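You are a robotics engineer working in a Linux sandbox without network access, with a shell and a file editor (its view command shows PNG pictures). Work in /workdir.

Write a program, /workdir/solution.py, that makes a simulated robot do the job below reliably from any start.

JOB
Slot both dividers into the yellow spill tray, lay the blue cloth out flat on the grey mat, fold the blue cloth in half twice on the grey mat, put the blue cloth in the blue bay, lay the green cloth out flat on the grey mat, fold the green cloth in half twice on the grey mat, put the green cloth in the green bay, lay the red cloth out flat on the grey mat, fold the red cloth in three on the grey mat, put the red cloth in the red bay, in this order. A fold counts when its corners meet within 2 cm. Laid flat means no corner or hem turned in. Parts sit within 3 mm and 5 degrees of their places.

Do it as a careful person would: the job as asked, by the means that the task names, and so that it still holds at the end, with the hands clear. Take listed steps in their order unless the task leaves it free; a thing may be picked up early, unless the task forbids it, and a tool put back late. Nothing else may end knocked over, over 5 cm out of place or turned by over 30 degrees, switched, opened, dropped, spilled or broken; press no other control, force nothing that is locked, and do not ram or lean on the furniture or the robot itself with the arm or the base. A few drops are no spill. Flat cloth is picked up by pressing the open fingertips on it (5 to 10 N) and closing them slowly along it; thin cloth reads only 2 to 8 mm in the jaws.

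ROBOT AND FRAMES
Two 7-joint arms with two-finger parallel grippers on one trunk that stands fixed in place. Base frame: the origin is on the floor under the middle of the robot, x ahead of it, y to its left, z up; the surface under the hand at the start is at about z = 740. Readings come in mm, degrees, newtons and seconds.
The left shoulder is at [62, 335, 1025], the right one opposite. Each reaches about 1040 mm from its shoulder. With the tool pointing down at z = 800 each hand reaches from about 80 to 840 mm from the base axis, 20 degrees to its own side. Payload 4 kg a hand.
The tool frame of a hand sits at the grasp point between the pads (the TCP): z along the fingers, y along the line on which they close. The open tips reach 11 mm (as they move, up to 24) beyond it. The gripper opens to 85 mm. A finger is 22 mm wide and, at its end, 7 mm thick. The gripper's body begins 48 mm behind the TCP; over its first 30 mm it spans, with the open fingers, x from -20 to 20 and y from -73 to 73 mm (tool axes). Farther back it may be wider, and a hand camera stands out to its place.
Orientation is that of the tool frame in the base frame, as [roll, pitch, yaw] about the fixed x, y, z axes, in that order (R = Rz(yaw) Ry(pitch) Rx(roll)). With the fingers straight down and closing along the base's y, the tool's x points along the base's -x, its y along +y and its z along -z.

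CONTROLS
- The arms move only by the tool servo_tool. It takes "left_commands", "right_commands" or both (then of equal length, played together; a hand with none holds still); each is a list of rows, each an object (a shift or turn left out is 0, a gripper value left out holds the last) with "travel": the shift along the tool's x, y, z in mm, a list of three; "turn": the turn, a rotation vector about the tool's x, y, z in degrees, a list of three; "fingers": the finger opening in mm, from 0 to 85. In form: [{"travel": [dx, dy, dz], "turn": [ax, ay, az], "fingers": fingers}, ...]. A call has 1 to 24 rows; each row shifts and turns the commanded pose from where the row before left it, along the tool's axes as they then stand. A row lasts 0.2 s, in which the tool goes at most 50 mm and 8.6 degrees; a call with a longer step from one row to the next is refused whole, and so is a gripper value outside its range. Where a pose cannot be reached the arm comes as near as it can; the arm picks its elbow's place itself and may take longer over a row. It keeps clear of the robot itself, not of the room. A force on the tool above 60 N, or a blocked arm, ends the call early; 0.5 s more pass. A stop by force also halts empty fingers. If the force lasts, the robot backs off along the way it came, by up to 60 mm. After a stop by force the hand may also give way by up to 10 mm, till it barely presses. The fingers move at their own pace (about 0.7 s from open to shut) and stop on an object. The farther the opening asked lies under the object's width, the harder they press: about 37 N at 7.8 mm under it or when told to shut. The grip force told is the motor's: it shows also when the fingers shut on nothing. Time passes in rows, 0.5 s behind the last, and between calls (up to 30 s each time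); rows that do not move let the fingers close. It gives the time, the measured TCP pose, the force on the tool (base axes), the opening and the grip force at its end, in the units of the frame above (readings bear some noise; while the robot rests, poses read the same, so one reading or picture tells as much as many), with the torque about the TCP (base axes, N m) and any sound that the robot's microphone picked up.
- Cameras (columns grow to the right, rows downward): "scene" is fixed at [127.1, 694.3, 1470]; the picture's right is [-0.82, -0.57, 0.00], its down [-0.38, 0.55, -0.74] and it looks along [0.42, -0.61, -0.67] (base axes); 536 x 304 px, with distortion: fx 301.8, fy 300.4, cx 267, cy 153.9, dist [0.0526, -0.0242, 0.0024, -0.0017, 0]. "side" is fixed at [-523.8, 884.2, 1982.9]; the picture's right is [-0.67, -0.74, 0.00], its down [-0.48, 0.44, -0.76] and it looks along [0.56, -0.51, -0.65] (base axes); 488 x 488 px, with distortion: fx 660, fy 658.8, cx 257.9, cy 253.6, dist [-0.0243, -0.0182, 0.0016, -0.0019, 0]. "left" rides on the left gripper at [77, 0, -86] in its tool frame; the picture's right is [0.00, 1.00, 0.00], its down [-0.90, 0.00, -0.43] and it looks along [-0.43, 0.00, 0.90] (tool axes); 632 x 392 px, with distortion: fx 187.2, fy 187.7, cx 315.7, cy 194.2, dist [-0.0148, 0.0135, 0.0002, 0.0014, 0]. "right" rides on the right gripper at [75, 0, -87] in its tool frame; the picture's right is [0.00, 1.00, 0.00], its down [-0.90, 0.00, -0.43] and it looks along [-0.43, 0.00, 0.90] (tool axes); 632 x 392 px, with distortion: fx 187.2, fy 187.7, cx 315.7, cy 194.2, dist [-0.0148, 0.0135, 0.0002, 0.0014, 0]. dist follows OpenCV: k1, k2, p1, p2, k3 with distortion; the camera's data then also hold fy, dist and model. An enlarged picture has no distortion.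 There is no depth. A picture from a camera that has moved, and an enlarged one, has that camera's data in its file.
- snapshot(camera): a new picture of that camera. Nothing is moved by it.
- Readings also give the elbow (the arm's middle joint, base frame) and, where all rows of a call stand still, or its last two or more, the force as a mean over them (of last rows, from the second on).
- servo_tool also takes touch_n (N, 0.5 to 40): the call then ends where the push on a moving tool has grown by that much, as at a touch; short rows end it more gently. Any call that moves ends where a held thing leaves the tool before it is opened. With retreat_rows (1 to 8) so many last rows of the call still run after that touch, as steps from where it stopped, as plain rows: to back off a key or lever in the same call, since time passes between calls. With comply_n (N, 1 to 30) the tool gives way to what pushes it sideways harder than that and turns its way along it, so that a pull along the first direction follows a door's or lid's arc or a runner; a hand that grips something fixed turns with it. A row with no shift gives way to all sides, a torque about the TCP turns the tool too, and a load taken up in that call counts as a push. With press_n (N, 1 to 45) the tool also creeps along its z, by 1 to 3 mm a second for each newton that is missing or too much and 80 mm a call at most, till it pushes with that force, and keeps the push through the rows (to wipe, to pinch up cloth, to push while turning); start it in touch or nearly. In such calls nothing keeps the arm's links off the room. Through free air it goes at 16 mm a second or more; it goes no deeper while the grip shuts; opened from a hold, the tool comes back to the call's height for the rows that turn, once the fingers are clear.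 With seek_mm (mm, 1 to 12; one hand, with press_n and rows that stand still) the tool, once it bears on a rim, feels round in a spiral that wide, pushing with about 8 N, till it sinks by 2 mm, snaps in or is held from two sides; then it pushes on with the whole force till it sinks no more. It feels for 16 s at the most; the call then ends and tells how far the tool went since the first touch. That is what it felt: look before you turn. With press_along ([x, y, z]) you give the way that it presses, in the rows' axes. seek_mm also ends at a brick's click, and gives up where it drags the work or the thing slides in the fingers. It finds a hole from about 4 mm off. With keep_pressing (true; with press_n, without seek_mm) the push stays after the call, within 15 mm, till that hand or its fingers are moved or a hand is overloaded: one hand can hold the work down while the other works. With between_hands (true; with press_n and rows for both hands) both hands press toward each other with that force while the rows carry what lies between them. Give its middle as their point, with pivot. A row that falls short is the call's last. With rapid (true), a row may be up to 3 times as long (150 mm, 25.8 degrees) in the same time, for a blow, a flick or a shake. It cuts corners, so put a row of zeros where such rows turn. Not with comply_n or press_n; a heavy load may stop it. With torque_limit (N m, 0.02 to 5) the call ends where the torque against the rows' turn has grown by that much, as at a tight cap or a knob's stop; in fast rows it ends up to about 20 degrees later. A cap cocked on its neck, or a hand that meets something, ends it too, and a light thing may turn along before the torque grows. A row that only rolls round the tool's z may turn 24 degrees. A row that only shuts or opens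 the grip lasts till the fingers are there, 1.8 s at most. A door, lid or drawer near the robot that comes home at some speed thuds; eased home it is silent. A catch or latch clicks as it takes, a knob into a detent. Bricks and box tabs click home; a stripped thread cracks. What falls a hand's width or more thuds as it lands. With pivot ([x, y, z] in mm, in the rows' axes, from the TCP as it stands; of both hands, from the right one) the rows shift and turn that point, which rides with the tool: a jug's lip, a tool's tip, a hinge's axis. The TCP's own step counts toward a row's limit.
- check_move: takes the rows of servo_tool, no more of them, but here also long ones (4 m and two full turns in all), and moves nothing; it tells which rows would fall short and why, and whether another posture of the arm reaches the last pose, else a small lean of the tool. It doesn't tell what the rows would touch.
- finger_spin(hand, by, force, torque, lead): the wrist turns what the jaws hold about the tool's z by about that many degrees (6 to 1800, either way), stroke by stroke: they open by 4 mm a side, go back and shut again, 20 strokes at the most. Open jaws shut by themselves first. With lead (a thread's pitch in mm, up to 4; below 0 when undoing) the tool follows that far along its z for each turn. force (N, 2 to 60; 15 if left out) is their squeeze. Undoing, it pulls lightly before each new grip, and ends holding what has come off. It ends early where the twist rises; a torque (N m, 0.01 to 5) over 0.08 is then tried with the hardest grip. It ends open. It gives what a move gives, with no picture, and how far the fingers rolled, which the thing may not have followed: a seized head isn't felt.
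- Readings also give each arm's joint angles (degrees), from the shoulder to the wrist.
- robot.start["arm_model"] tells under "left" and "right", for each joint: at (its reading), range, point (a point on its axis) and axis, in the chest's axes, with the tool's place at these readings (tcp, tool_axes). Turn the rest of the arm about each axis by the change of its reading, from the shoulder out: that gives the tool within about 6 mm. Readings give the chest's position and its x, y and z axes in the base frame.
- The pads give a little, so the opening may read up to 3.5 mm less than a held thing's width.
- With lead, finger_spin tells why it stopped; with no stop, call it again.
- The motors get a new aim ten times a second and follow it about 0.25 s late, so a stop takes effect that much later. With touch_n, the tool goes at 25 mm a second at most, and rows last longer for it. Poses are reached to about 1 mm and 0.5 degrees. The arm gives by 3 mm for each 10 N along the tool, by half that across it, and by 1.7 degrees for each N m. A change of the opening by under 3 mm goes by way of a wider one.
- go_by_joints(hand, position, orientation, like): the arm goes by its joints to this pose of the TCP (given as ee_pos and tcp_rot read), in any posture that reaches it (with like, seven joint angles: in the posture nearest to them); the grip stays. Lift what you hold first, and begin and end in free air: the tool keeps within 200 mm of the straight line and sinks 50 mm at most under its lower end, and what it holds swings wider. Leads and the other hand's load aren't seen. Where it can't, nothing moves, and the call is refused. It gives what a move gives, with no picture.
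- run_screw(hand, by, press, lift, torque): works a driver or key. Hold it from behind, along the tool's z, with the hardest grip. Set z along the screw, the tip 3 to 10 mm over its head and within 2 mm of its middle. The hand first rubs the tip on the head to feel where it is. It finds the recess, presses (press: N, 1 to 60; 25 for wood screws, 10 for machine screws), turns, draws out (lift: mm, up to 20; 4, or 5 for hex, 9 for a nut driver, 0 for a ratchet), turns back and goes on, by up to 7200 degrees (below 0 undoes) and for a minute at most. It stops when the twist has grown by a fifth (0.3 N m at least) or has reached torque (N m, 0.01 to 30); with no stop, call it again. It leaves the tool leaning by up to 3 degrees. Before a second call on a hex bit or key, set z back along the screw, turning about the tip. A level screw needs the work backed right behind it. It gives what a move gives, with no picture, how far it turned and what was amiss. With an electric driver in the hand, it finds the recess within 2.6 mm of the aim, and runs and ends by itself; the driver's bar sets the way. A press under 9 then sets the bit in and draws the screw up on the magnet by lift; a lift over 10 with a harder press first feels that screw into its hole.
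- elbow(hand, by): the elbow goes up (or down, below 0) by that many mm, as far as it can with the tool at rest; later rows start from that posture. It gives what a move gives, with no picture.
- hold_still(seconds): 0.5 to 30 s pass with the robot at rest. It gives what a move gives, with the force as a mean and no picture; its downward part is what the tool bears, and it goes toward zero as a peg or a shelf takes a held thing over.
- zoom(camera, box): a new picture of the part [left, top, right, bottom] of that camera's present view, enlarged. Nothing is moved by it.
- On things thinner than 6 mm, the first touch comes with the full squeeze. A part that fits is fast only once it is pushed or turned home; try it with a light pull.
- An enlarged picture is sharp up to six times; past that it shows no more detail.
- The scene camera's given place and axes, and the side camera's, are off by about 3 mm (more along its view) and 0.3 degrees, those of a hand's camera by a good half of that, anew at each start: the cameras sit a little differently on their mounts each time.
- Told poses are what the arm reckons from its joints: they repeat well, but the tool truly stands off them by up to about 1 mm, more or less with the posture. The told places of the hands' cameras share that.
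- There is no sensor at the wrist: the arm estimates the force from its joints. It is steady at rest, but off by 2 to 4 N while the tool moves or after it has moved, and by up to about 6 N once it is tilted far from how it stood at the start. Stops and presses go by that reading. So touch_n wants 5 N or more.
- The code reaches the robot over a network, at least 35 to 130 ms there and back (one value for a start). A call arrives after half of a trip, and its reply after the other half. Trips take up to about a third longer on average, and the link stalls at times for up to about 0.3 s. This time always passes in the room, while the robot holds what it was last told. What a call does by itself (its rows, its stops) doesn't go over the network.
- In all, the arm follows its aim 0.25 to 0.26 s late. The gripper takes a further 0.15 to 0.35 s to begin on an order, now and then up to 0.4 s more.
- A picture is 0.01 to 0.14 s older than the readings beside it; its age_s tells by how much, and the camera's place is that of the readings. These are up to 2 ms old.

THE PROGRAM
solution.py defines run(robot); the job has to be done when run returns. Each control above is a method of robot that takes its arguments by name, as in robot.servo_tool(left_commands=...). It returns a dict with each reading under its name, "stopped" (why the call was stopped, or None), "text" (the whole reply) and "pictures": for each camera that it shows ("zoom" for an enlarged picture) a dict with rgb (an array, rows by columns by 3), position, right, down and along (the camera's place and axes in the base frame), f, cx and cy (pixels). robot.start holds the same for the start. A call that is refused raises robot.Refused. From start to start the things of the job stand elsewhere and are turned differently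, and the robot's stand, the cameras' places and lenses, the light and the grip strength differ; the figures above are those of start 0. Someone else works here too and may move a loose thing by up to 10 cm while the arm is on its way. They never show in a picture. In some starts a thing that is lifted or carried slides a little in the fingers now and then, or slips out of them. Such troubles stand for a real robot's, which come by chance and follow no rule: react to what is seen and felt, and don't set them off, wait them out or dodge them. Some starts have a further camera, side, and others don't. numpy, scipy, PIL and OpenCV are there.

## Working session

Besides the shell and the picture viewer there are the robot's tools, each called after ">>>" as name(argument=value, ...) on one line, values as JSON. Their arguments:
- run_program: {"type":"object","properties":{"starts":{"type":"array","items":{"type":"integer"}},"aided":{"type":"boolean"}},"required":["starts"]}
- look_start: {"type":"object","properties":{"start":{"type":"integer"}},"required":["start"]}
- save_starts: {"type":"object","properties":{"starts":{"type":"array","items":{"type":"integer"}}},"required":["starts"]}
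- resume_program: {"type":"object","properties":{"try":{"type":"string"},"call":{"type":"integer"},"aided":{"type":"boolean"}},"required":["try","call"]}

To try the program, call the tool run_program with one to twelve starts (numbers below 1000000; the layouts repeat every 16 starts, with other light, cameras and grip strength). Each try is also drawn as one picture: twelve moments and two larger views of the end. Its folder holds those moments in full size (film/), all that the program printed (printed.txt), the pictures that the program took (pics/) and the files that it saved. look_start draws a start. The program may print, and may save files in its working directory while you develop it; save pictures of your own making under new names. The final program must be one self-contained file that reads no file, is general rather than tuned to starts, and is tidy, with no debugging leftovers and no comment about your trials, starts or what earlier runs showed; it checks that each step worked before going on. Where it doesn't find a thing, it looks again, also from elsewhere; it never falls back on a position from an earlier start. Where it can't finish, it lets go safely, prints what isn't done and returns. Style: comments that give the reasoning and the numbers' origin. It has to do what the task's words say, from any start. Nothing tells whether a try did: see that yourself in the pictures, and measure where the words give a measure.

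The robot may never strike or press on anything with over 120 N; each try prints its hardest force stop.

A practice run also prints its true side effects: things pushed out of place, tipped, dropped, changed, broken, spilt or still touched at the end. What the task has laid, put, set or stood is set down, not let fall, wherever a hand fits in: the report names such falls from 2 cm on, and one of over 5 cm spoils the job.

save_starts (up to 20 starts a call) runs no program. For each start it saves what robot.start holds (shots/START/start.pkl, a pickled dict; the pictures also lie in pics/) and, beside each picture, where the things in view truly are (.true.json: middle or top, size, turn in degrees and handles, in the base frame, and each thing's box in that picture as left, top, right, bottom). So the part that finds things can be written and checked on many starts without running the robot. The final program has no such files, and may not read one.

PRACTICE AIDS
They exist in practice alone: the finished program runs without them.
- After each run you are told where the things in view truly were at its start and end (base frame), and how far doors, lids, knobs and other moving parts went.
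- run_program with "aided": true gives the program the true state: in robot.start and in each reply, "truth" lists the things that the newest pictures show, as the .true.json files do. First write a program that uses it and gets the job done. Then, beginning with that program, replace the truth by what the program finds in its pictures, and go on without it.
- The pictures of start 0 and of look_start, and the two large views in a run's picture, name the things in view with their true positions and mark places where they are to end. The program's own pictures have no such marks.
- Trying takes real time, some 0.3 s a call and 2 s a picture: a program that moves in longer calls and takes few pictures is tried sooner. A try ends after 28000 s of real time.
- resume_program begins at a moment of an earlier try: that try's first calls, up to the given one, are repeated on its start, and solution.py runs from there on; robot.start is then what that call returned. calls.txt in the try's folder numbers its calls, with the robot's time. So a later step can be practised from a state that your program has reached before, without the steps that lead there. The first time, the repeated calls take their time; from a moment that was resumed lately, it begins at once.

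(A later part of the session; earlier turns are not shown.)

```bash
cd /workdir && wc -l dev/*.py && cat dev/a_core.py
```

```text
  291 dev/a_core.py
  145 dev/b_cloth_see.py
  125 dev/base.py
  304 dev/d_cloth.py
   14 dev/data.py
   29 dev/dbg.py
   31 dev/fake.py
   37 dev/kin.py
   14 dev/mont.py
  247 dev/old_d_cloth.py
   19 dev/ops.py
    6 dev/pick.py
   27 dev/show.py
   40 dev/x1.py
   38 dev/x2.py
   34 dev/x3.py
   35 dev/x4.py
   60 dev/x5.py
   14 dev/x6.py
   13 dev/x7.py
   22 dev/x8.py
   26 dev/x9.py
   25 dev/xlib.py
   51 dev/xroom.py
   18 dev/xtrial.py
 1665 total
import itertools

import numpy as np
import cv2
from scipy import ndimage, optimize
from scipy.spatial.transform import Rotation

HANDS = ('left', 'right')
X, Y, UP = np.array([1., 0.]), np.array([0., 1.]), np.array([0., 0., 1.])
MAT = np.array([300., 330.])


class Trouble(Exception):
    """A step has failed; the text tells which."""


# ---------------------------------------------------------------- geometry

def vec(*parts):
    return np.hstack(parts).astype(float)


def unit(v):
    return np.asarray(v, float) / max(np.linalg.norm(v), 1e-9)


def norm(v):
    return float(np.linalg.norm(v))


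def heading(v):
    return float(np.degrees(np.arctan2(v[1], v[0])))


def along(degrees):
    return vec(np.cos(np.radians(degrees)), np.sin(np.radians(degrees)))


def normal(v):
    return vec(-v[1], v[0])


def wrap(degrees, period=360.):
    return (degrees + period / 2) % period - period / 2


def turn_about(axis, degrees):
    return Rotation.from_rotvec(unit(axis) * np.radians(degrees)).as_matrix()


def tipped(lean, toward):
    """The turn that tips downward fingers by `lean` degrees toward the heading `toward`."""
    return turn_about(vec(-normal(along(toward)), 0), lean)


def hand_down(camera_side, lean=0., toward=0.):
    """Fingers down, with the hand camera (the tool's x) on the side of the given heading."""
    return tipped(lean, toward) @ turn_about(UP, camera_side) @ np.diag([1., -1., -1.])


def ring(centre, radius, z):
    return np.array([vec(centre[:2] + radius * along(a), z) for a in range(0, 360, 15)])


# ---------------------------------------------------------------- cameras

def project(pic, points):
    """Pixels of base-frame points; points behind the camera land far outside the picture."""
    d = np.asarray(points, float) - pic['position']
    depth = np.maximum(d @ pic['along'], 1e-3)
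    x, y = np.clip(d @ pic['right'] / depth, -3, 3), np.clip(d @ pic['down'] / depth, -3, 3)
    if pic.get('dist') is not None:
        k1, k2, p1, p2, k3 = pic['dist']
        r2 = x * x + y * y
        gain = 1 + np.minimum(r2, 4) * (k1 + np.minimum(r2, 4) * (k2 + np.minimum(r2, 4) * k3))
        x, y = (x * gain + 2 * p1 * x * y + p2 * (r2 + 2 * x * x),
                y * gain + p1 * (r2 + 2 * y * y) + 2 * p2 * x * y)
    return np.stack([pic['f'] * x + pic['cx'], pic.get('fy', pic['f']) * y + pic['cy']], -1)


def sample(pic, points, image=None):
    """The picture's values at base-frame points (a grid of them), and which of them are in view."""
    image = pic['rgb'] if image is None else image
    uv = project(pic, points).astype(np.float32)
    seen = (uv[..., 0] >= 0) & (uv[..., 0] <= image.shape[1] - 1) & (uv[..., 1] >= 0) & (uv[..., 1] <= image.shape[0] - 1)
    return cv2.remap(image, uv[..., 0], uv[..., 1], cv2.INTER_LINEAR, borderMode=cv2.BORDER_REPLICATE), seen


class Plan:
    """A picture redrawn as a map of the level plane at height z: columns along x, rows along y."""

    def __init__(self, pic, low, high, z, cell):
        self.pic, self.low, self.z, self.cell = pic, vec(low), z, cell
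        x, y = np.meshgrid(np.arange(low[0], high[0], cell), np.arange(low[1], high[1], cell))
        self.xy = np.stack([x, y], -1)
        self.rgb, self.seen = sample(pic, np.dstack([x, y, np.full_like(x, z)]))

    def to_mm(self, pixels):
        return self.low + np.asarray(pixels, float) * self.cell

    def to_px(self, points):
        return (np.asarray(points, float)[..., :2] - self.low) / self.cell


# ---------------------------------------------------------------- arms

class Chain:
    """The arm model of robot.start, to choose poses that the arm reaches with its elbow up."""

    def __init__(self, start, hand):
        model = start['arm_model'][hand]
        chest, axes = vec(start['chest position']), np.array(start['chest axes']).T
        self.at = vec(model['at'])
        self.points = np.array(model['point']) @ axes.T + chest
        self.axes = np.array([unit(axes @ a) for a in model['axis']])
        self.tcp, self.rot = axes @ model['tcp'] + chest, axes @ np.array(model['tool_axes']).T
        self.shoulder = self.points[0][:2]

    def forward(self, joints):
        turns = Rotation.from_rotvec(self.axes * np.radians(joints - self.at)[:, None]).as_matrix()
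        rot, shift, points, axes = np.eye(3), np.zeros(3), [], []
        for point, axis, turn in zip(self.points, self.axes, turns):
            points.append(rot @ point + shift)
            axes.append(rot @ axis)
            shift = shift + rot @ (point - turn @ point)
            rot = rot @ turn
        return rot @ self.tcp + shift, rot @ self.rot, np.array(points), np.array(axes)

    def solve(self, pos, rot):
        """Joint angles with the upper arm unrolled (elbow straight up), or None if out of easy reach."""
        joints = vec(0, 30, 0, 80, 0, 70, 0)
        for _ in range(50):
            at, turned, points, axes = self.forward(joints)
            error = vec(pos - at, 200 * Rotation.from_matrix(rot @ turned.T).as_rotvec())
            if norm(error) < 0.5:
                joints = wrap(joints)
                # Some ten degrees inside the ranges, and 20 from a stretched elbow.
                easy = 20 < joints[3] < 138 and abs(joints[4]) < 150 and abs(joints[5]) < 110 and abs(joints[6]) < 155
                return joints if easy else None
            jacobian = np.vstack([np.cross(axes, at - points).T, 200 * axes.T])
            jacobian[:, 2] = 0
            step = jacobian.T @ np.linalg.solve(jacobian @ jacobian.T + 25 * np.eye(6), error)
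            joints = joints + np.degrees(step * min(1, 0.4 / max(np.abs(step).max(), 1e-9)))
        return None


def body(chain, pos, rot):
    """The forearm, hand and camera at a pose, as spheres (x, y, z, radius), or None if out of easy reach."""
    joints = chain.solve(pos, rot)
    if joints is None:
        return None
    points = chain.forward(joints)[2]
    links = np.vstack([np.linspace(points[3], points[5], 6), np.linspace(points[5], points[6], 4)])
    hand = np.array([[0, 0, 5, 18], [0, 30, -40, 24], [0, -30, -40, 24], [0, 0, -90, 42], [76, 25, -100, 28], [76, -25, -100, 28]])
    return np.vstack([np.c_[links, np.full(len(links), 50)], np.c_[pos + hand[:, :3] @ rot.T, hand[:, 3]]])


def clearance(a, b):
    return float((np.linalg.norm(a[:, None, :3] - b[:, :3], axis=2) - a[:, 3:] - b[:, 3]).min())


class Rig:
    """The robot, moved by poses in the base frame."""

    def __init__(self, robot):
        self.robot, self.reply = robot, robot.start
        self.chain = {h: Chain(robot.start, h) for h in HANDS}
        self.mount = {}
        for h in HANDS:
            pic, rot = robot.start['pictures'][h], self.rot(h)
            self.mount[h] = dict(pic, position=rot.T @ (pic['position'] - self.pos(h)),
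                                 **{k: rot.T @ pic[k] for k in ('right', 'down', 'along')})

    def call(self, control, **arguments):
        reply = getattr(self.robot, control)(**arguments)
        if 'left_ee_pos' in reply:
            self.reply = reply
        return reply

    def pos(self, hand):
        return vec(self.reply[hand + '_ee_pos'])

    def rot(self, hand):
        return Rotation.from_euler('xyz', self.reply[hand + '_tcp_rot'], degrees=True).as_matrix()

    def gap(self, hand):
        return self.reply[hand + '_finger_gap']

    def force(self, hand):
        return vec(self.reply[hand + '_contact_force'])

    def outward(self, hand, point):
        """Heading from the shoulder to the point. With the camera on that side the wrist roll is mid-range."""
        return heading(point[:2] - self.chain[hand].shoulder)

    def reaches(self, hand, pos, rot):
        return self.chain[hand].solve(pos, rot) is not None

    def reset_posture(self, hand, pos, rot):
        self.call('go_by_joints', hand=hand, position=pos.tolist(), like=self.chain[hand].solve(pos, rot).tolist(),
                  orientation=Rotation.from_matrix(rot).as_euler('xyz', degrees=True).tolist())

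    def tilt_and_spin(self, hand, pos, rot):
        """An orientation as a tilt of the fingers and a spin about the vertical. The spin is counted
        round the middle of the wrist's range, so that a turn never passes the wrist's end stop."""
        axis = np.cross(-UP, rot[:, 2])
        tilt = unit(axis) * np.arctan2(norm(axis), -rot[2, 2])
        spin = heading(Rotation.from_rotvec(-tilt).apply(rot[:, 0]))
        middle = self.outward(hand, pos - 300 * rot[:, 2])
        return vec(tilt, middle + wrap(spin - middle))

    def move(self, ways, step=48., fingers=None, **options):
        """Move one hand or both together through lists of poses (position, orientation; None keeps
        it), at most `step` mm a row. Returns why the move was stopped, or None."""
        ways = {h: w if isinstance(w, list) else [w] for h, w in ways.items()}
        states = {h: [vec(self.pos(h), self.tilt_and_spin(h, self.pos(h), self.rot(h)))] for h in ways}
        for k in range(max(len(w) for w in ways.values())):
            goals, count = {}, 1
            for h, way in ways.items():
                pos, rot = way[min(k, len(way) - 1)]
                last = states[h][-1]
                goals[h] = vec(last[:3] if pos is None else pos,
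                               last[3:] if rot is None else self.tilt_and_spin(h, last[:3] if pos is None else pos, rot))
                change = goals[h] - last
                # A row may turn 8.6 degrees.
                turn = np.hypot(np.degrees(norm(change[3:6])), change[6])
                count = max(count, int(np.ceil(norm(change[:3]) / step - 1e-6)), int(np.ceil(turn / 8.)))
            for h in ways:
                states[h] += list(np.linspace(states[h][-1], goals[h], count + 1)[1:])
        rows = {}
        for h, track in states.items():
            rots = [Rotation.from_rotvec(s[3:6]).as_matrix() @ hand_down(s[6]) for s in track]
            rows[h] = [{'travel': (r0.T @ (s1 - s0)[:3]).tolist(),
                        'turn': Rotation.from_matrix(r0.T @ r1).as_rotvec(degrees=True).tolist()}
                       for s0, s1, r0, r1 in zip(track, track[1:], rots, rots[1:])]
            opening = fingers.get(h) if isinstance(fingers, dict) else fingers
            if opening is not None:
                rows[h][0]['fingers'] = float(opening)
        return self.play(rows, **options)

    def follow(self, ways, step):
        """Like move, but after a stop the hands go on from the leg on which they stand."""
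        for _ in range(3):
            hand = next(iter(ways))
            points = np.array([self.pos(hand)] + [pos for pos, _ in ways[hand]])
            if not self.move(ways, step):
                return
            detours = (np.linalg.norm(points[:-1] - self.pos(hand), axis=1) + np.linalg.norm(points[1:] - self.pos(hand), axis=1)
                       - np.linalg.norm(np.diff(points, axis=0), axis=1))
            ways = {h: way[int(detours.argmin()):] for h, way in ways.items()}

    def play(self, rows, **options):
        for first in range(0, len(next(iter(rows.values()))), 24):
            self.call('servo_tool', **{h + '_commands': r[first:first + 24] for h, r in rows.items()}, **options)
            if self.reply['stopped']:
                return self.reply['stopped']
        return None

    def set_fingers(self, hands, *openings, **options):
        return self.play({h: [{'fingers': float(w)} for w in openings] for h in hands}, **options)

    def camera(self, hand, pos=None, rot=None):
        """The hand camera's data with the tool at the given pose, or as it stands."""
        pos, rot = (self.pos(hand), self.rot(hand)) if pos is None else (pos, rot)
        mount = self.mount[hand]
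        return dict(mount, position=pos + rot @ mount['position'], **{k: rot @ mount[k] for k in ('right', 'down', 'along')})

    def snapshot(self, camera):
        return self.call('snapshot', camera=camera)['pictures'][camera]

    def close_up(self, hand, points):
        """An enlarged picture of the hand's camera that takes in the points."""
        cam = self.camera(hand)
        size = vec(cam['rgb'].shape[1::-1])
        uv = project(cam, points)
        # An enlargement is sharp up to six times.
        half = np.minimum(np.maximum(np.ptp(uv, axis=0), size / 6), size) / 2
        middle = np.clip((uv.min(0) + uv.max(0)) / 2, half, size - half)
        box = np.round(vec(middle - half, middle + half)).astype(int).tolist()
        return self.call('zoom', camera=hand, box=box)['pictures']['zoom']

    def view_pose(self, hand, point, distance, camera_side=None):
        """A pose that shows the point clear of the fingers, as nearly from above as the reach allows."""
        out = self.outward(hand, point)
        for lean in (0, 8, 16, 24, 32, 40, 48):
            rot = hand_down(out if camera_side is None else camera_side, lean, out)
            # The part of the picture above the fingers has its middle 4 degrees off the tool's z.
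            pos = point - rot @ (distance * unit([-0.07, 0, 1]) + self.mount[hand]['position'])
            if self.reaches(hand, pos, rot):
                return pos, rot
        raise Trouble('no view of a thing at %s' % np.round(point))
```

```bash
cd /workdir && cat dev/b_cloth_see.py
```

```text
# ---------------------------------------------------------------- seeing cloth

def tints(rgb):
    """Log colour ratios red/green and blue/green, with the cast of the white and grey surfaces taken out."""
    logs = np.log(cv2.GaussianBlur(rgb.astype(np.float32), (0, 0), 0.7) + 6)
    ratios = np.stack([logs[..., 0] - logs[..., 1], logs[..., 2] - logs[..., 1]], -1)
    plain = (np.abs(ratios) < 0.3).all(-1) & (rgb[..., 1] > 60) & (rgb.max(-1) < 250)
    return ratios - (np.median(ratios[plain], axis=0) if plain.sum() > 100 else 0)


def colour_strength(rgb, colour):
    """How strongly each pixel shows the colour: near 0 on table and mat, near 1 on the thing."""
    red, blue = np.moveaxis(tints(rgb), -1, 0)
    if colour == 'blue':
        return np.minimum((blue - red) / 1.1, np.minimum(-red / 0.45, blue / 0.25))
    if colour == 'green':
        return np.minimum(-red / 0.6, -blue / 0.35)
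    if colour == 'red':
        return np.minimum(red / 0.85, (red + 2 * blue) / 0.6)
    return np.minimum(-blue / 0.8, (red + 0.3) / 0.3) * (red < -blue)


def resample(points, spacing):
    closed = np.vstack([points, points[:1]])
    run = vec(0, np.cumsum(np.linalg.norm(np.diff(closed, axis=0), axis=1)))
    at = np.linspace(0, run[-1], max(int(run[-1] / spacing), 8), endpoint=False)
    return np.stack([np.interp(at, run, closed[:, k]) for k in (0, 1)], -1)


def fit_line(points):
    """Middle, direction (first point to last) and greatest deviation of the best line."""
    middle = points.mean(0)
    direction = np.linalg.svd(points - middle, full_matrices=False)[2][0]
    direction = direction * np.sign(direction @ (points[-1] - points[0]) + 1e-9)
    return middle, direction, np.abs((points - middle) @ normal(direction)).max()


def crossing(p, u, q, v):
    return p + u * ((q - p) @ normal(v)) / (u @ normal(v) + 1e-12)


class Shape:
    """A cloth's outline on the table: points 1 mm apart, counter-clockwise seen from above."""

    def __init__(self, plan, mask, mat):
        self.plan, self.mask = plan, mask
        contour = max(cv2.findContours(mask.astype(np.uint8), cv2.RETR_EXTERNAL, cv2.CHAIN_APPROX_NONE)[0], key=len)
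        points = ndimage.gaussian_filter1d(plan.to_mm(contour[:, 0]), 1.2, axis=0, mode='wrap')
        area = cv2.contourArea(points.astype(np.float32), True)
        self.outline = resample(points if area > 0 else points[::-1], 1.)
        self.area = abs(area)
        self.centre = plan.xy[mask].mean(0)
        tangent = np.roll(self.outline, -6, 0) - np.roll(self.outline, 6, 0)
        self.inward = np.stack([-tangent[:, 1], tangent[:, 0]], -1) / (np.linalg.norm(tangent, axis=1)[:, None] + 1e-9)
        self.shadow = self._shadow(mat)
        self.whole = plan.seen[ndimage.binary_dilation(mask, iterations=3)].all()
        self.corners = self._corners()
        self.quad = self._quad()
        self.sides = np.linalg.norm(np.roll(self.quad, -1, 0) - self.quad, axis=1)
        self.missing = np.linalg.norm(self.outline - self.quad[:, None], axis=2).min(1)

    def brightness(self, grid):
        return sample(self.plan.pic, np.dstack([grid, np.full(grid.shape[:2], self.plan.z)]))[0].astype(float).sum(-1) + 1

    def _shadow(self, mat):
        """How much darker the ground is just beside the outline than 15 mm out. A single layer
        lying flat casts next to no shadow; a fold stands some mm high and does."""
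        off_mat = (np.abs(self.plan.xy - mat[:2]) - MAT / 2).max(-1)
        grey = self.plan.rgb.astype(float).sum(-1) + 1
        free = self.plan.seen & (ndimage.distance_transform_edt(~self.mask) * self.plan.cell > 12)
        inside, outside = (grey[free & (np.abs(off_mat - d) < 4)] for d in (-9, 9))
        darker = np.median(inside) / np.median(outside) if min(len(inside), len(outside)) > 200 else 1.
        grid = self.outline[:, None] - vec(2.5, 3.5, 4.5, 14, 16, 18)[:, None] * self.inward[:, None]
        off_mat = (np.abs(grid - mat[:2]) - MAT / 2).max(-1)
        grey = self.brightness(grid) / np.where(off_mat < 0, darker, 1)
        shadow = 1 - grey[:, :3].mean(1) / np.median(grey[:, 3:], axis=1)
        # At the mat's border the ground's own brightness is in doubt.
        shadow[(np.abs(off_mat[:, [1, 4]]) < 4).any(1)] = 0.04
        return ndimage.median_filter(shadow, 21, mode='wrap')

    def span(self, index, start, end):
        return np.arange(index + start, index + end, np.sign(end - start)) % len(self.outline)

    def bend(self, reach):
        before, after = self.outline - np.roll(self.outline, reach, 0), np.roll(self.outline, -reach, 0) - self.outline
        return np.degrees(np.arctan2(before[:, 0] * after[:, 1] - before[:, 1] * after[:, 0], (before * after).sum(1)))

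    def _corners(self):
        """The outline's convex corners. The cloth's own are sharp right angles that cast no shadow;
        where a fold meets a hem, one side has a shadow or the angle is another."""
        bend = self.bend(8)
        turning = bend + self.bend(4)
        found = []
        for i in np.flatnonzero((turning == ndimage.maximum_filter1d(turning, 21, mode='wrap')) & (bend > 28)):
            (p, u, _), (q, v, _) = (fit_line(self.outline[self.span(i, 3 * w, 22 * w)]) for w in (-1, 1))
            tip = crossing(p, u, q, v)
            if norm(tip - self.outline[i]) > 12:
                tip = self.outline[i]
            angle = np.degrees(np.arccos(np.clip(u @ v, -1, 1)))
            blunt = np.linalg.norm(self.outline[self.span(i, -6, 7)] - tip, axis=1).min()
            shadow = max(self.shadow[(i + 17 * w) % len(bend)] for w in (-1, 1))
            hems = {}
            for w in (-1, 1):
                way = self.span(i, 12 * w, 330 * w)
                ends = (np.abs(bend[way]) > 24) | (self.shadow[way] > 0.16)
                hems[w] = 12 + int(np.argmax(ends) if ends.any() else len(way))
            doubt = max(abs(angle - 91) / 12, shadow / 0.1, blunt / 2.5, 22 / min(hems.values()))
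            found.append(dict(index=i, tip=tip, sides={-1: u, 1: v}, angle=angle, hems=hems, doubt=doubt))
        return found

    def _quad(self):
        """The four-sided figure that the middle parts of the outline's sides span, counter-clockwise."""
        quad = cv2.boxPoints(cv2.minAreaRect(self.outline.astype(np.float32))).astype(float)
        quad = quad if cv2.contourArea(quad.astype(np.float32), True) > 0 else quad[::-1]
        lines = []
        for a, b in zip(quad, np.roll(quad, -1, 0)):
            run, depth = (self.outline - a) @ unit(b - a) / norm(b - a), (self.outline - a) @ normal(unit(b - a))
            points = self.outline[(np.abs(run - 0.5) < 0.38) & (depth < 30) & (self.inward @ normal(unit(b - a)) > 0.7)]
            if len(points) < 20:
                return quad
            line = cv2.fitLine(points.astype(np.float32), cv2.DIST_HUBER, 1., 0.01, 0.01)[:, 0].astype(float)
            lines.append((line[2:], line[:2]))
        return np.array([crossing(*lines[k - 1], *lines[k]) for k in range(4)])

    def edge(self, direction):
        """The quad's corners, beginning with the two of the side that faces this way."""
        return np.roll(self.quad, -int(np.argmax((self.quad + np.roll(self.quad, -1, 0)) @ direction)), 0)


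def find_cloth(pic, colour, centre, mat, keep_out=None):
    """The largest patch of the colour round the centre, or None. keep_out masks places by their xy."""
    plan = Plan(pic, centre[:2] - 300, centre[:2] + 300, centre[2], 0.5)
    strength = sample(pic, np.dstack([plan.xy, np.full(plan.seen.shape, plan.z)]), colour_strength(pic['rgb'], colour))[0]
    mask = (strength > 0.42) & plan.seen
    if keep_out is not None:
        mask &= ~keep_out(plan.xy)
    mask = cv2.morphologyEx(mask.astype(np.uint8), cv2.MORPH_CLOSE, np.ones((5, 5)))
    labels, count = ndimage.label(ndimage.binary_fill_holes(mask))
    if not count:
        return None
    sizes = np.bincount(labels.ravel())[1:] * plan.cell ** 2
    # Even a tight heap covers a tenth of the cloth's area.
    return Shape(plan, labels == sizes.argmax() + 1, mat) if sizes.max() > 3000 else None
```

```bash
cd /workdir && cat dev/d_cloth.py
```

```text
# ---------------------------------------------------------------- handling cloth

TIP = 24.  # The shut fingertips end this far beyond the TCP.
P = dict(bite=30., bite2=34., push=1., flop=0., side2=24., tilt=3., force=7., apex=0.75, clear=7., press=1.)


def tip_pose(point, z, rot):
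    """The pose with the shut fingertips over the point and their lowest edge at height z."""
    return vec(point, z + 11 * abs(rot[2, 0]) + 7 * abs(rot[2, 1])) - TIP * rot[:, 2], rot


class Grip:
    """A pinch square to an edge: the outer finger comes down beside the cloth, the inner one `bite`
    mm inside it. The plain pinch draws the top layer toward the edge. In the pinned one the inner
    finger stays put while the outer one shoves all layers into the jaws, and the rest lies still."""

    def __init__(self, edge, inward, bite=30., pinned=False, outside=None, lean_cost=0.5):
        self.inward, self.bite, self.lean_cost = inward, bite, lean_cost
        self.width = bite + (outside if outside is not None else 6 if pinned else 10)
        self.first = edge + (bite - self.width / 2) * inward
        self.point = edge + bite * inward if pinned else self.first
        # Tilted just enough to bring the outer finger down onto the table.
        self.tilt = P['tilt'] if pinned else 2.


class Cloth:
    def __init__(self, rig, room, colour, size):
        self.rig, self.room, self.colour, self.size = rig, room, colour, vec(size)
        self.mat, self.z = room.mat[:2], room.mat[2]
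        self.place = self.held = room.cloths[colour]

    # -- looking

    def look(self, radius=195., height=1., hand='left', in_tray=False):
        rig = self.rig
        for _ in range(3):
            centre = vec(self.place, self.z + height)
            self.room.present(hand, rig.view_pose(hand, centre, 400, 0))
            pic = rig.close_up(hand, ring(centre, radius, self.z))
            shape = find_cloth(pic, self.colour, centre, self.mat, None if in_tray else self.room.over_tray)
            if shape is not None:
                self.place = (shape.outline.min(0) + shape.outline.max(0)) / 2
                if shape.whole:
                    return shape
            radius = max(radius + 40, 195)
        raise Trouble('the %s cloth is not to be seen' % self.colour)

    # -- planning and doing one move of the cloth

    def ways(self, hand, grip, track):
        """All ways in which the hand can take the grip and follow the track of (place, height over
        the mat, swing about the vertical): a list of (cost, poses, bodies)."""
        rig, found = self.rig, []
        # The hand leans only about the closing line, so that both fingers touch.
        for side, lean in itertools.product((90, -90), (0, 8, -8, 16, -16, 24, -24, 32, -32)):
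            spin = heading(grip.inward) + side
            rot = tipped(grip.tilt, heading(grip.inward)) @ hand_down(spin, lean, spin)
            poses, cost, swung = [tip_pose(grip.point, self.z, rot)], grip.lean_cost * abs(lean), 0
            bodies = [body(rig.chain[hand], *poses[0])]
            for xy, height, swing in track:
                if bodies[-1] is None:
                    break
                for extra in (0, 8, -8, 16, -16, 24, -24):
                    pose = tip_pose(xy, self.z + height, tipped(extra, rig.outward(hand, xy)) @ turn_about(UP, swing) @ rot)
                    spheres = body(rig.chain[hand], *pose)
                    if spheres is not None:
                        break
                # The wrist must not have to go round the other way, which would wring the cloth.
                wrung = abs(rig.tilt_and_spin(hand, *pose)[3] - rig.tilt_and_spin(hand, *poses[-1])[3] - swing + swung) > 120
                poses.append(pose)
                bodies.append(None if wrung else spheres)
                cost, swung = cost + 0.15 * abs(extra), swing
            if bodies[-1] is not None:
                found.append((cost, poses, bodies))
        return found

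    def plan(self, choices):
        """The best of the choices, each (cost, {hand: (grip, track)}, anything), as
        ({hand: (grip, poses)}, anything); or None."""
        best, least = None, np.inf
        for cost, jobs, note in sorted(choices, key=lambda c: c[0]):
            if cost >= least:
                break
            for ways in itertools.product(*(self.ways(h, *job) for h, job in jobs.items())):
                total = cost + sum(w[0] for w in ways)
                if total >= least:
                    continue
                room = min(map(clearance, ways[0][2], ways[1][2])) if len(ways) == 2 else 50
                total += max(30 - room, 0)
                if room > 15 and total < least:
                    best, least = ({h: (jobs[h][0], w[1]) for h, w in zip(jobs, ways)}, note), total
        return best

    def pinch(self, jobs):
        rig = self.rig
        widths = {h: grip.width for h, (grip, _) in jobs.items()}
        shoves = {h: vec(grip.point - grip.first, 0) for h, (grip, _) in jobs.items()}
        ways = {h: [(poses[0][0] - shoves[h] + z * UP, poses[0][1]) for z in (75, 1)] for h, (_, poses) in jobs.items()}
        rig.move({h: ways.get(h) or self.room.park(h) for h in HANDS}, fingers=widths)
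        if all(norm((rig.pos(h) - ways[h][1][0])[:2]) < 8 for h in jobs):
            # The push must have built up before the fingers begin to close.
            rig.play({h: [{'fingers': float(w)}] * 8 for h, w in widths.items()}, press_n=P['force'])
            count = int(max(widths.values()) // 4)
            rig.play({h: [{'fingers': float(f), 'travel': (rig.rot(h).T @ shoves[h] / count).tolist()}
                          for f in np.linspace(w, 0, count + 1)[1:]] + [{'fingers': 0.}] for h, w in widths.items()}, press_n=P['force'])
            # Empty jaws read 0.1 mm or less, a single hem 1.6 or more.
            if all(rig.gap(h) > 0.5 for h in jobs):
                return True
            rig.set_fingers(jobs, 30)
        rig.move({h: (rig.pos(h) + 70 * UP, None) for h in jobs})
        return False

    def carry(self, jobs, step):
        """Follow the tracks to their ends even if a hand loses its hold, so that nothing is let fall."""
        self.rig.follow({h: poses[1:] for h, (_, poses) in jobs.items()}, step)

    def let_go(self, jobs, ahead, layers):
        """Open the jaws, so that the held hem falls forward. It keeps some of its crease, so the
        trailing finger then passes over it, too high to drag the cloth, and presses it down."""
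        rig, ways = self.rig, {}
        for h, (grip, poses) in jobs.items():
            pos, rot = poses[-1]
            low = pos[2] - tip_pose(pos[:2], self.z, rot)[0][2]
            ways[h] = [(pos + vec(s * ahead, z - low), rot) for s, z in (
                (8, 2 * layers + P['clear']), (grip.bite + 17, 2 * layers + P['clear'] - 2), (grip.bite + 18, layers + P['press'] - 2), (grip.bite + 18, 75))]
        rig.set_fingers(jobs, 40)
        rig.move({h: way[:3] for h, way in ways.items()}, step=12)
        rig.move({h: way[3] for h, way in ways.items()})

    # -- laying out

    def drag_out(self, point, inward):
        """Lift the cloth by one place till it hangs free, and trail it across the mat."""
        x, choices = np.clip(self.mat[0], 400, 450), []
        for turned, (hand, side) in itertools.product((0, 45, -45, 90), (('left', 1), ('right', -1))):
            direction = along(heading(inward) + turned)
            grip = Grip(point - 22 * direction, direction, 44, outside=0)
            swing = wrap(-90 - heading(direction), 180)
            path = ((330, norm(self.size)), (20, 90), (-120, 8)) if side > 0 else ((-190, norm(self.size) + 10), (60, 100), (200, 8))
            track = [(point, 150, 0)] + [(vec(x, self.mat[1] + y), z, swing) for y, z in path]
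            choices.append((abs(turned) / 3 + 40 * (side < 0), {hand: (grip, track)}, None))
        plan = self.plan(choices)
        if plan is None:
            return False
        if self.pinch(plan[0]):
            self.carry(plan[0], 42)
            hand = next(iter(plan[0]))
            self.rig.set_fingers([hand], 40)
            self.rig.move({hand: (self.rig.pos(hand) + 75 * UP, None)})
            self.place, self.held = self.mat + 45 * Y, self.rig.pos(hand)[:2]
        return True

    def lay(self, grips, spacing, hem):
        """Lift the cloth by two places of a hem, the first at a corner and the second `spacing` mm
        along it, and trail it onto the mat. `hem` is the hem's length if both are at corners."""
        choices = []
        for ahead, pair in itertools.product((X, -Y), (grips, grips[::-1])):
            swing = wrap(heading(ahead) + 90 - heading(pair[0].point - pair[1].point))
            # The mat is longer along y, and so the cloth is to lie.
            wide, deep = self.size[::-1] if ahead[0] else self.size
            if abs(swing) > 135 or (hem and hem != wide):
                continue
            across = 0 if hem else (wide / 2 - 14 - spacing / 2) * (1 if pair[0] is grips[0] else -1)
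            hang = (self.size.sum() - hem if hem else np.hypot(self.size.max(), self.size.max() - spacing)) - 20
            back, end = (185 if ahead[0] else 260), deep / 2 - grips[0].bite + 3
            jobs = {}
            for h, grip, side in zip(HANDS, pair, (1, -1)):
                line = self.mat + (across + side * (spacing / 2 + 1)) * normal(ahead)
                jobs[h] = grip, [(grip.point, 140, 0)] + [(line + s * ahead, z, swing) for s, z in (
                    (-back, hang + 30), (20 - back, hang - 5), (end - 70, 50), (end - 30, 20), (end, 5))]
            choices.append((0.1 * abs(swing) + (0 if ahead[0] else 20), jobs, ahead))
        plan = self.plan(choices)
        if plan is None:
            return False
        if self.pinch(plan[0]):
            self.carry(plan[0], 42)
            self.let_go(*plan, 1)
            self.place = self.mat
        return True

    def hem_length(self, length):
        return self.size[np.abs(self.size - length).argmin()]

    def hems(self, shape):
        """The pairs of grips on a hem that the outline offers: (merit, grips, spacing, hem)."""
        found, count = [], len(shape.outline)
        if shape.area > 0.85 * self.size.prod():
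            for k in range(4):
                a, b = shape.quad[k], shape.quad[(k + 1) % 4]
                e, hem = unit(b - a), self.hem_length(shape.sides[k] + 6)
                beside = np.abs((shape.outline - a) @ normal(e)) < 5
                flaws = shape.missing[k] + shape.missing[(k + 1) % 4] + abs(shape.sides[k] - hem) + 100 * np.mean(shape.shadow[beside])
                points = [shape.outline[np.linalg.norm(shape.outline - p, axis=1).argmin()] for p in (a + 15 * e, b - 15 * e)]
                found.append((450 - 4 * flaws, [Grip(p, normal(e)) for p in points], norm(points[0] - points[1]), hem))
        own = [c for c in shape.corners if c['doubt'] < 1.8]
        for corner, way in itertools.product(own, (-1, 1)):
            def grips(distance):
                at = (corner['index'] + way * np.array([14, int(distance)])) % count
                line = shape.outline[shape.span(corner['index'], 14 * way, int(distance) * way)]
                return [Grip(shape.outline[i], shape.inward[i]) for i in at], np.linalg.norm(np.diff(line[::12], axis=0), axis=1).mean() * len(line) / 12
            for other in own:
                distance = (other['index'] - corner['index']) * way % count
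                hem = self.hem_length(distance + 6)
                if abs(distance - hem) < 24 and corner['hems'][way] > distance - 25:
                    found.append((420 - 70 * (corner['doubt'] + other['doubt']), *grips(distance - 14), hem))
            for distance in range(min(corner['hems'][way] - 10, 235), 100, -30):
                found.append((distance + 50 - 100 * max(corner['doubt'], 0.6), *grips(distance), None))
        return sorted(found, key=lambda f: -f[0])

    def flaws(self, shape):
        """By how many mm the outline departs from the flat cloth's: (along its sides, at each corner)."""
        quad = shape.edge(X)
        sides = np.linalg.norm(np.roll(quad, -1, 0) - quad, axis=1)
        return np.abs(sides - self.size[[1, 0, 1, 0]]).max(), shape.missing

    def on_mat(self, shape):
        return (np.abs(shape.outline - self.mat) < MAT / 2 + 2).all()

    def smooth(self, spots):
        """Stroke outward over each (corner, outward) with the shut fingertips and press the corner down."""
        rig = self.rig
        for corner, out in spots:
            grip = Grip(corner - 45 * out, -out, 0, outside=0)
            track = [(corner - s * out, z, 0) for s, z in ((45, 60), (45, 5), (18, 5), (7, 0), (7, 60))]
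            plan = self.plan([(abs(rig.chain[h].shoulder[1] - corner[1]) / 20, {h: (grip, track)}, h) for h in HANDS])
            if plan:
                hand = plan[1]
                poses = plan[0][hand][1]
                rig.move({h: poses[1] if h == hand else self.room.park(h) for h in HANDS}, fingers={hand: 0})
                rig.move({hand: poses[2:]}, step=20)

    def lay_flat(self):
        smoothed, dragged = False, False
        for _ in range(12):
            shape = self.look()
            sides, corners = self.flaws(shape)
            if sides < 18 and self.on_mat(shape) and shape.area > 0.92 * self.size.prod():
                if sides < 15 and corners.max() < (10 if smoothed else 6):
                    return shape
                if not smoothed:
                    self.smooth([(q, unit(q - shape.centre)) for q, m in zip(shape.quad, corners) if m > 5])
                    smoothed = True
                    continue
            smoothed = False
            if dragged:
                # What hung lowest is a corner of the cloth's own, and what was held is bunched up.
                for corner in shape.corners:
                    distance = norm(corner['tip'] - self.held)
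                    corner['doubt'] *= 0.5 if distance > 0.82 * norm(self.size) else 2 if distance < 50 else 1
            # Dragging by one corner again and again rolls the cloth up, so after it any hem will do.
            hems = [h for h in self.hems(shape) if h[0] > (-50 if dragged else 50)]
            dragged = not any(self.lay(*h[1:]) for h in hems[:8])
            if dragged:
                for corner in sorted(shape.corners, key=lambda c: c['doubt']):
                    inward = unit(corner['sides'][1] + corner['sides'][-1])
                    if self.drag_out(corner['tip'] + 18 * inward, inward):
                        break
        raise Trouble('the %s cloth does not lie flat' % self.colour)

    # -- folding and stowing

    def fold(self, a, b, to_a, to_b, layers, double=False):
        """Take the edge a-b (the cloth lies to its left) over to to_a-to_b, where `layers` will then lie."""
        e, to_e = unit(b - a), unit(to_b - to_a)
        swing, reach = wrap(heading(to_e) - heading(e)), norm(to_a + to_b - a - b) / 2
        spread = norm(b - a) / 2 - (P['side2'] if double else 14)
        jobs = []
        for offset in (-spread, spread):
            edge = (a + b) / 2 + offset * e
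            # Of two layers, a leaning finger lets the lower hem slip through; at the crease (far side) that does no harm.
            grip = Grip(edge, normal(e), P['bite2'] if double else P['bite'], pinned=double or P['push'], lean_cost=3 if double and offset * e[0] < 0 else 0.5)
            end = (to_a + to_b) / 2 + offset * to_e - (grip.bite + P['flop']) * normal(to_e)
            low = 2 * layers + 4
            jobs.append((grip, [(grip.point + share * (end - grip.point), z, swing * share)
                                for share, z in ((0.08, 30), (0.5, P['apex'] * reach / 2), (0.9, low + 22), (1, low))]))
        plan = self.plan([(0, dict(zip(order, jobs)), normal(to_e)) for order in (HANDS, HANDS[::-1])])
        if plan is None or not self.pinch(plan[0]):
            return False
        self.carry(plan[0], 25)
        self.let_go(*plan, layers)
        return True

    def stow(self, a, b, length, bay, aheads):
        """Lift the folded cloth by the middle of the edge a-b and trail it into its bay, the same side up."""
        choices, inward = [], normal(unit(b - a))
        grip = Grip((a + b) / 2, inward, 44, pinned=True, lean_cost=3)
        hang, floor = length - grip.bite, bay[2] - self.z
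        for ahead in aheads:
            swing = wrap(heading(ahead) - heading(-inward))
            end, tail = bay[:2] + (length / 2 - grip.bite + 5) * ahead, bay[:2] - (length / 2 + 8) * ahead
            track = [(grip.point + 0.3 * hang * inward, 0.7 * hang, 0), (grip.point + 0.8 * hang * inward, hang + 65, 0),
                     (tail, hang + 65, swing), (tail, floor + hang + 5, swing)]
            track += [(end - hang * s * ahead, floor + 8 + hang * z, swing) for s, z in ((0.75, 0.85), (0.3, 0.4), (0, 0))]
            choices.append((0.1 * abs(swing), {'right': (grip, track)}, None))
        plan = self.plan(choices)
        if plan is None or not self.pinch(plan[0]):
            return False
        self.carry(plan[0], 30)
        self.rig.set_fingers(plan[0], 40)
        self.rig.move({'right': (self.rig.pos('right') + 90 * UP, None)}, step=30)
        self.place = bay[:2]
        return True
```

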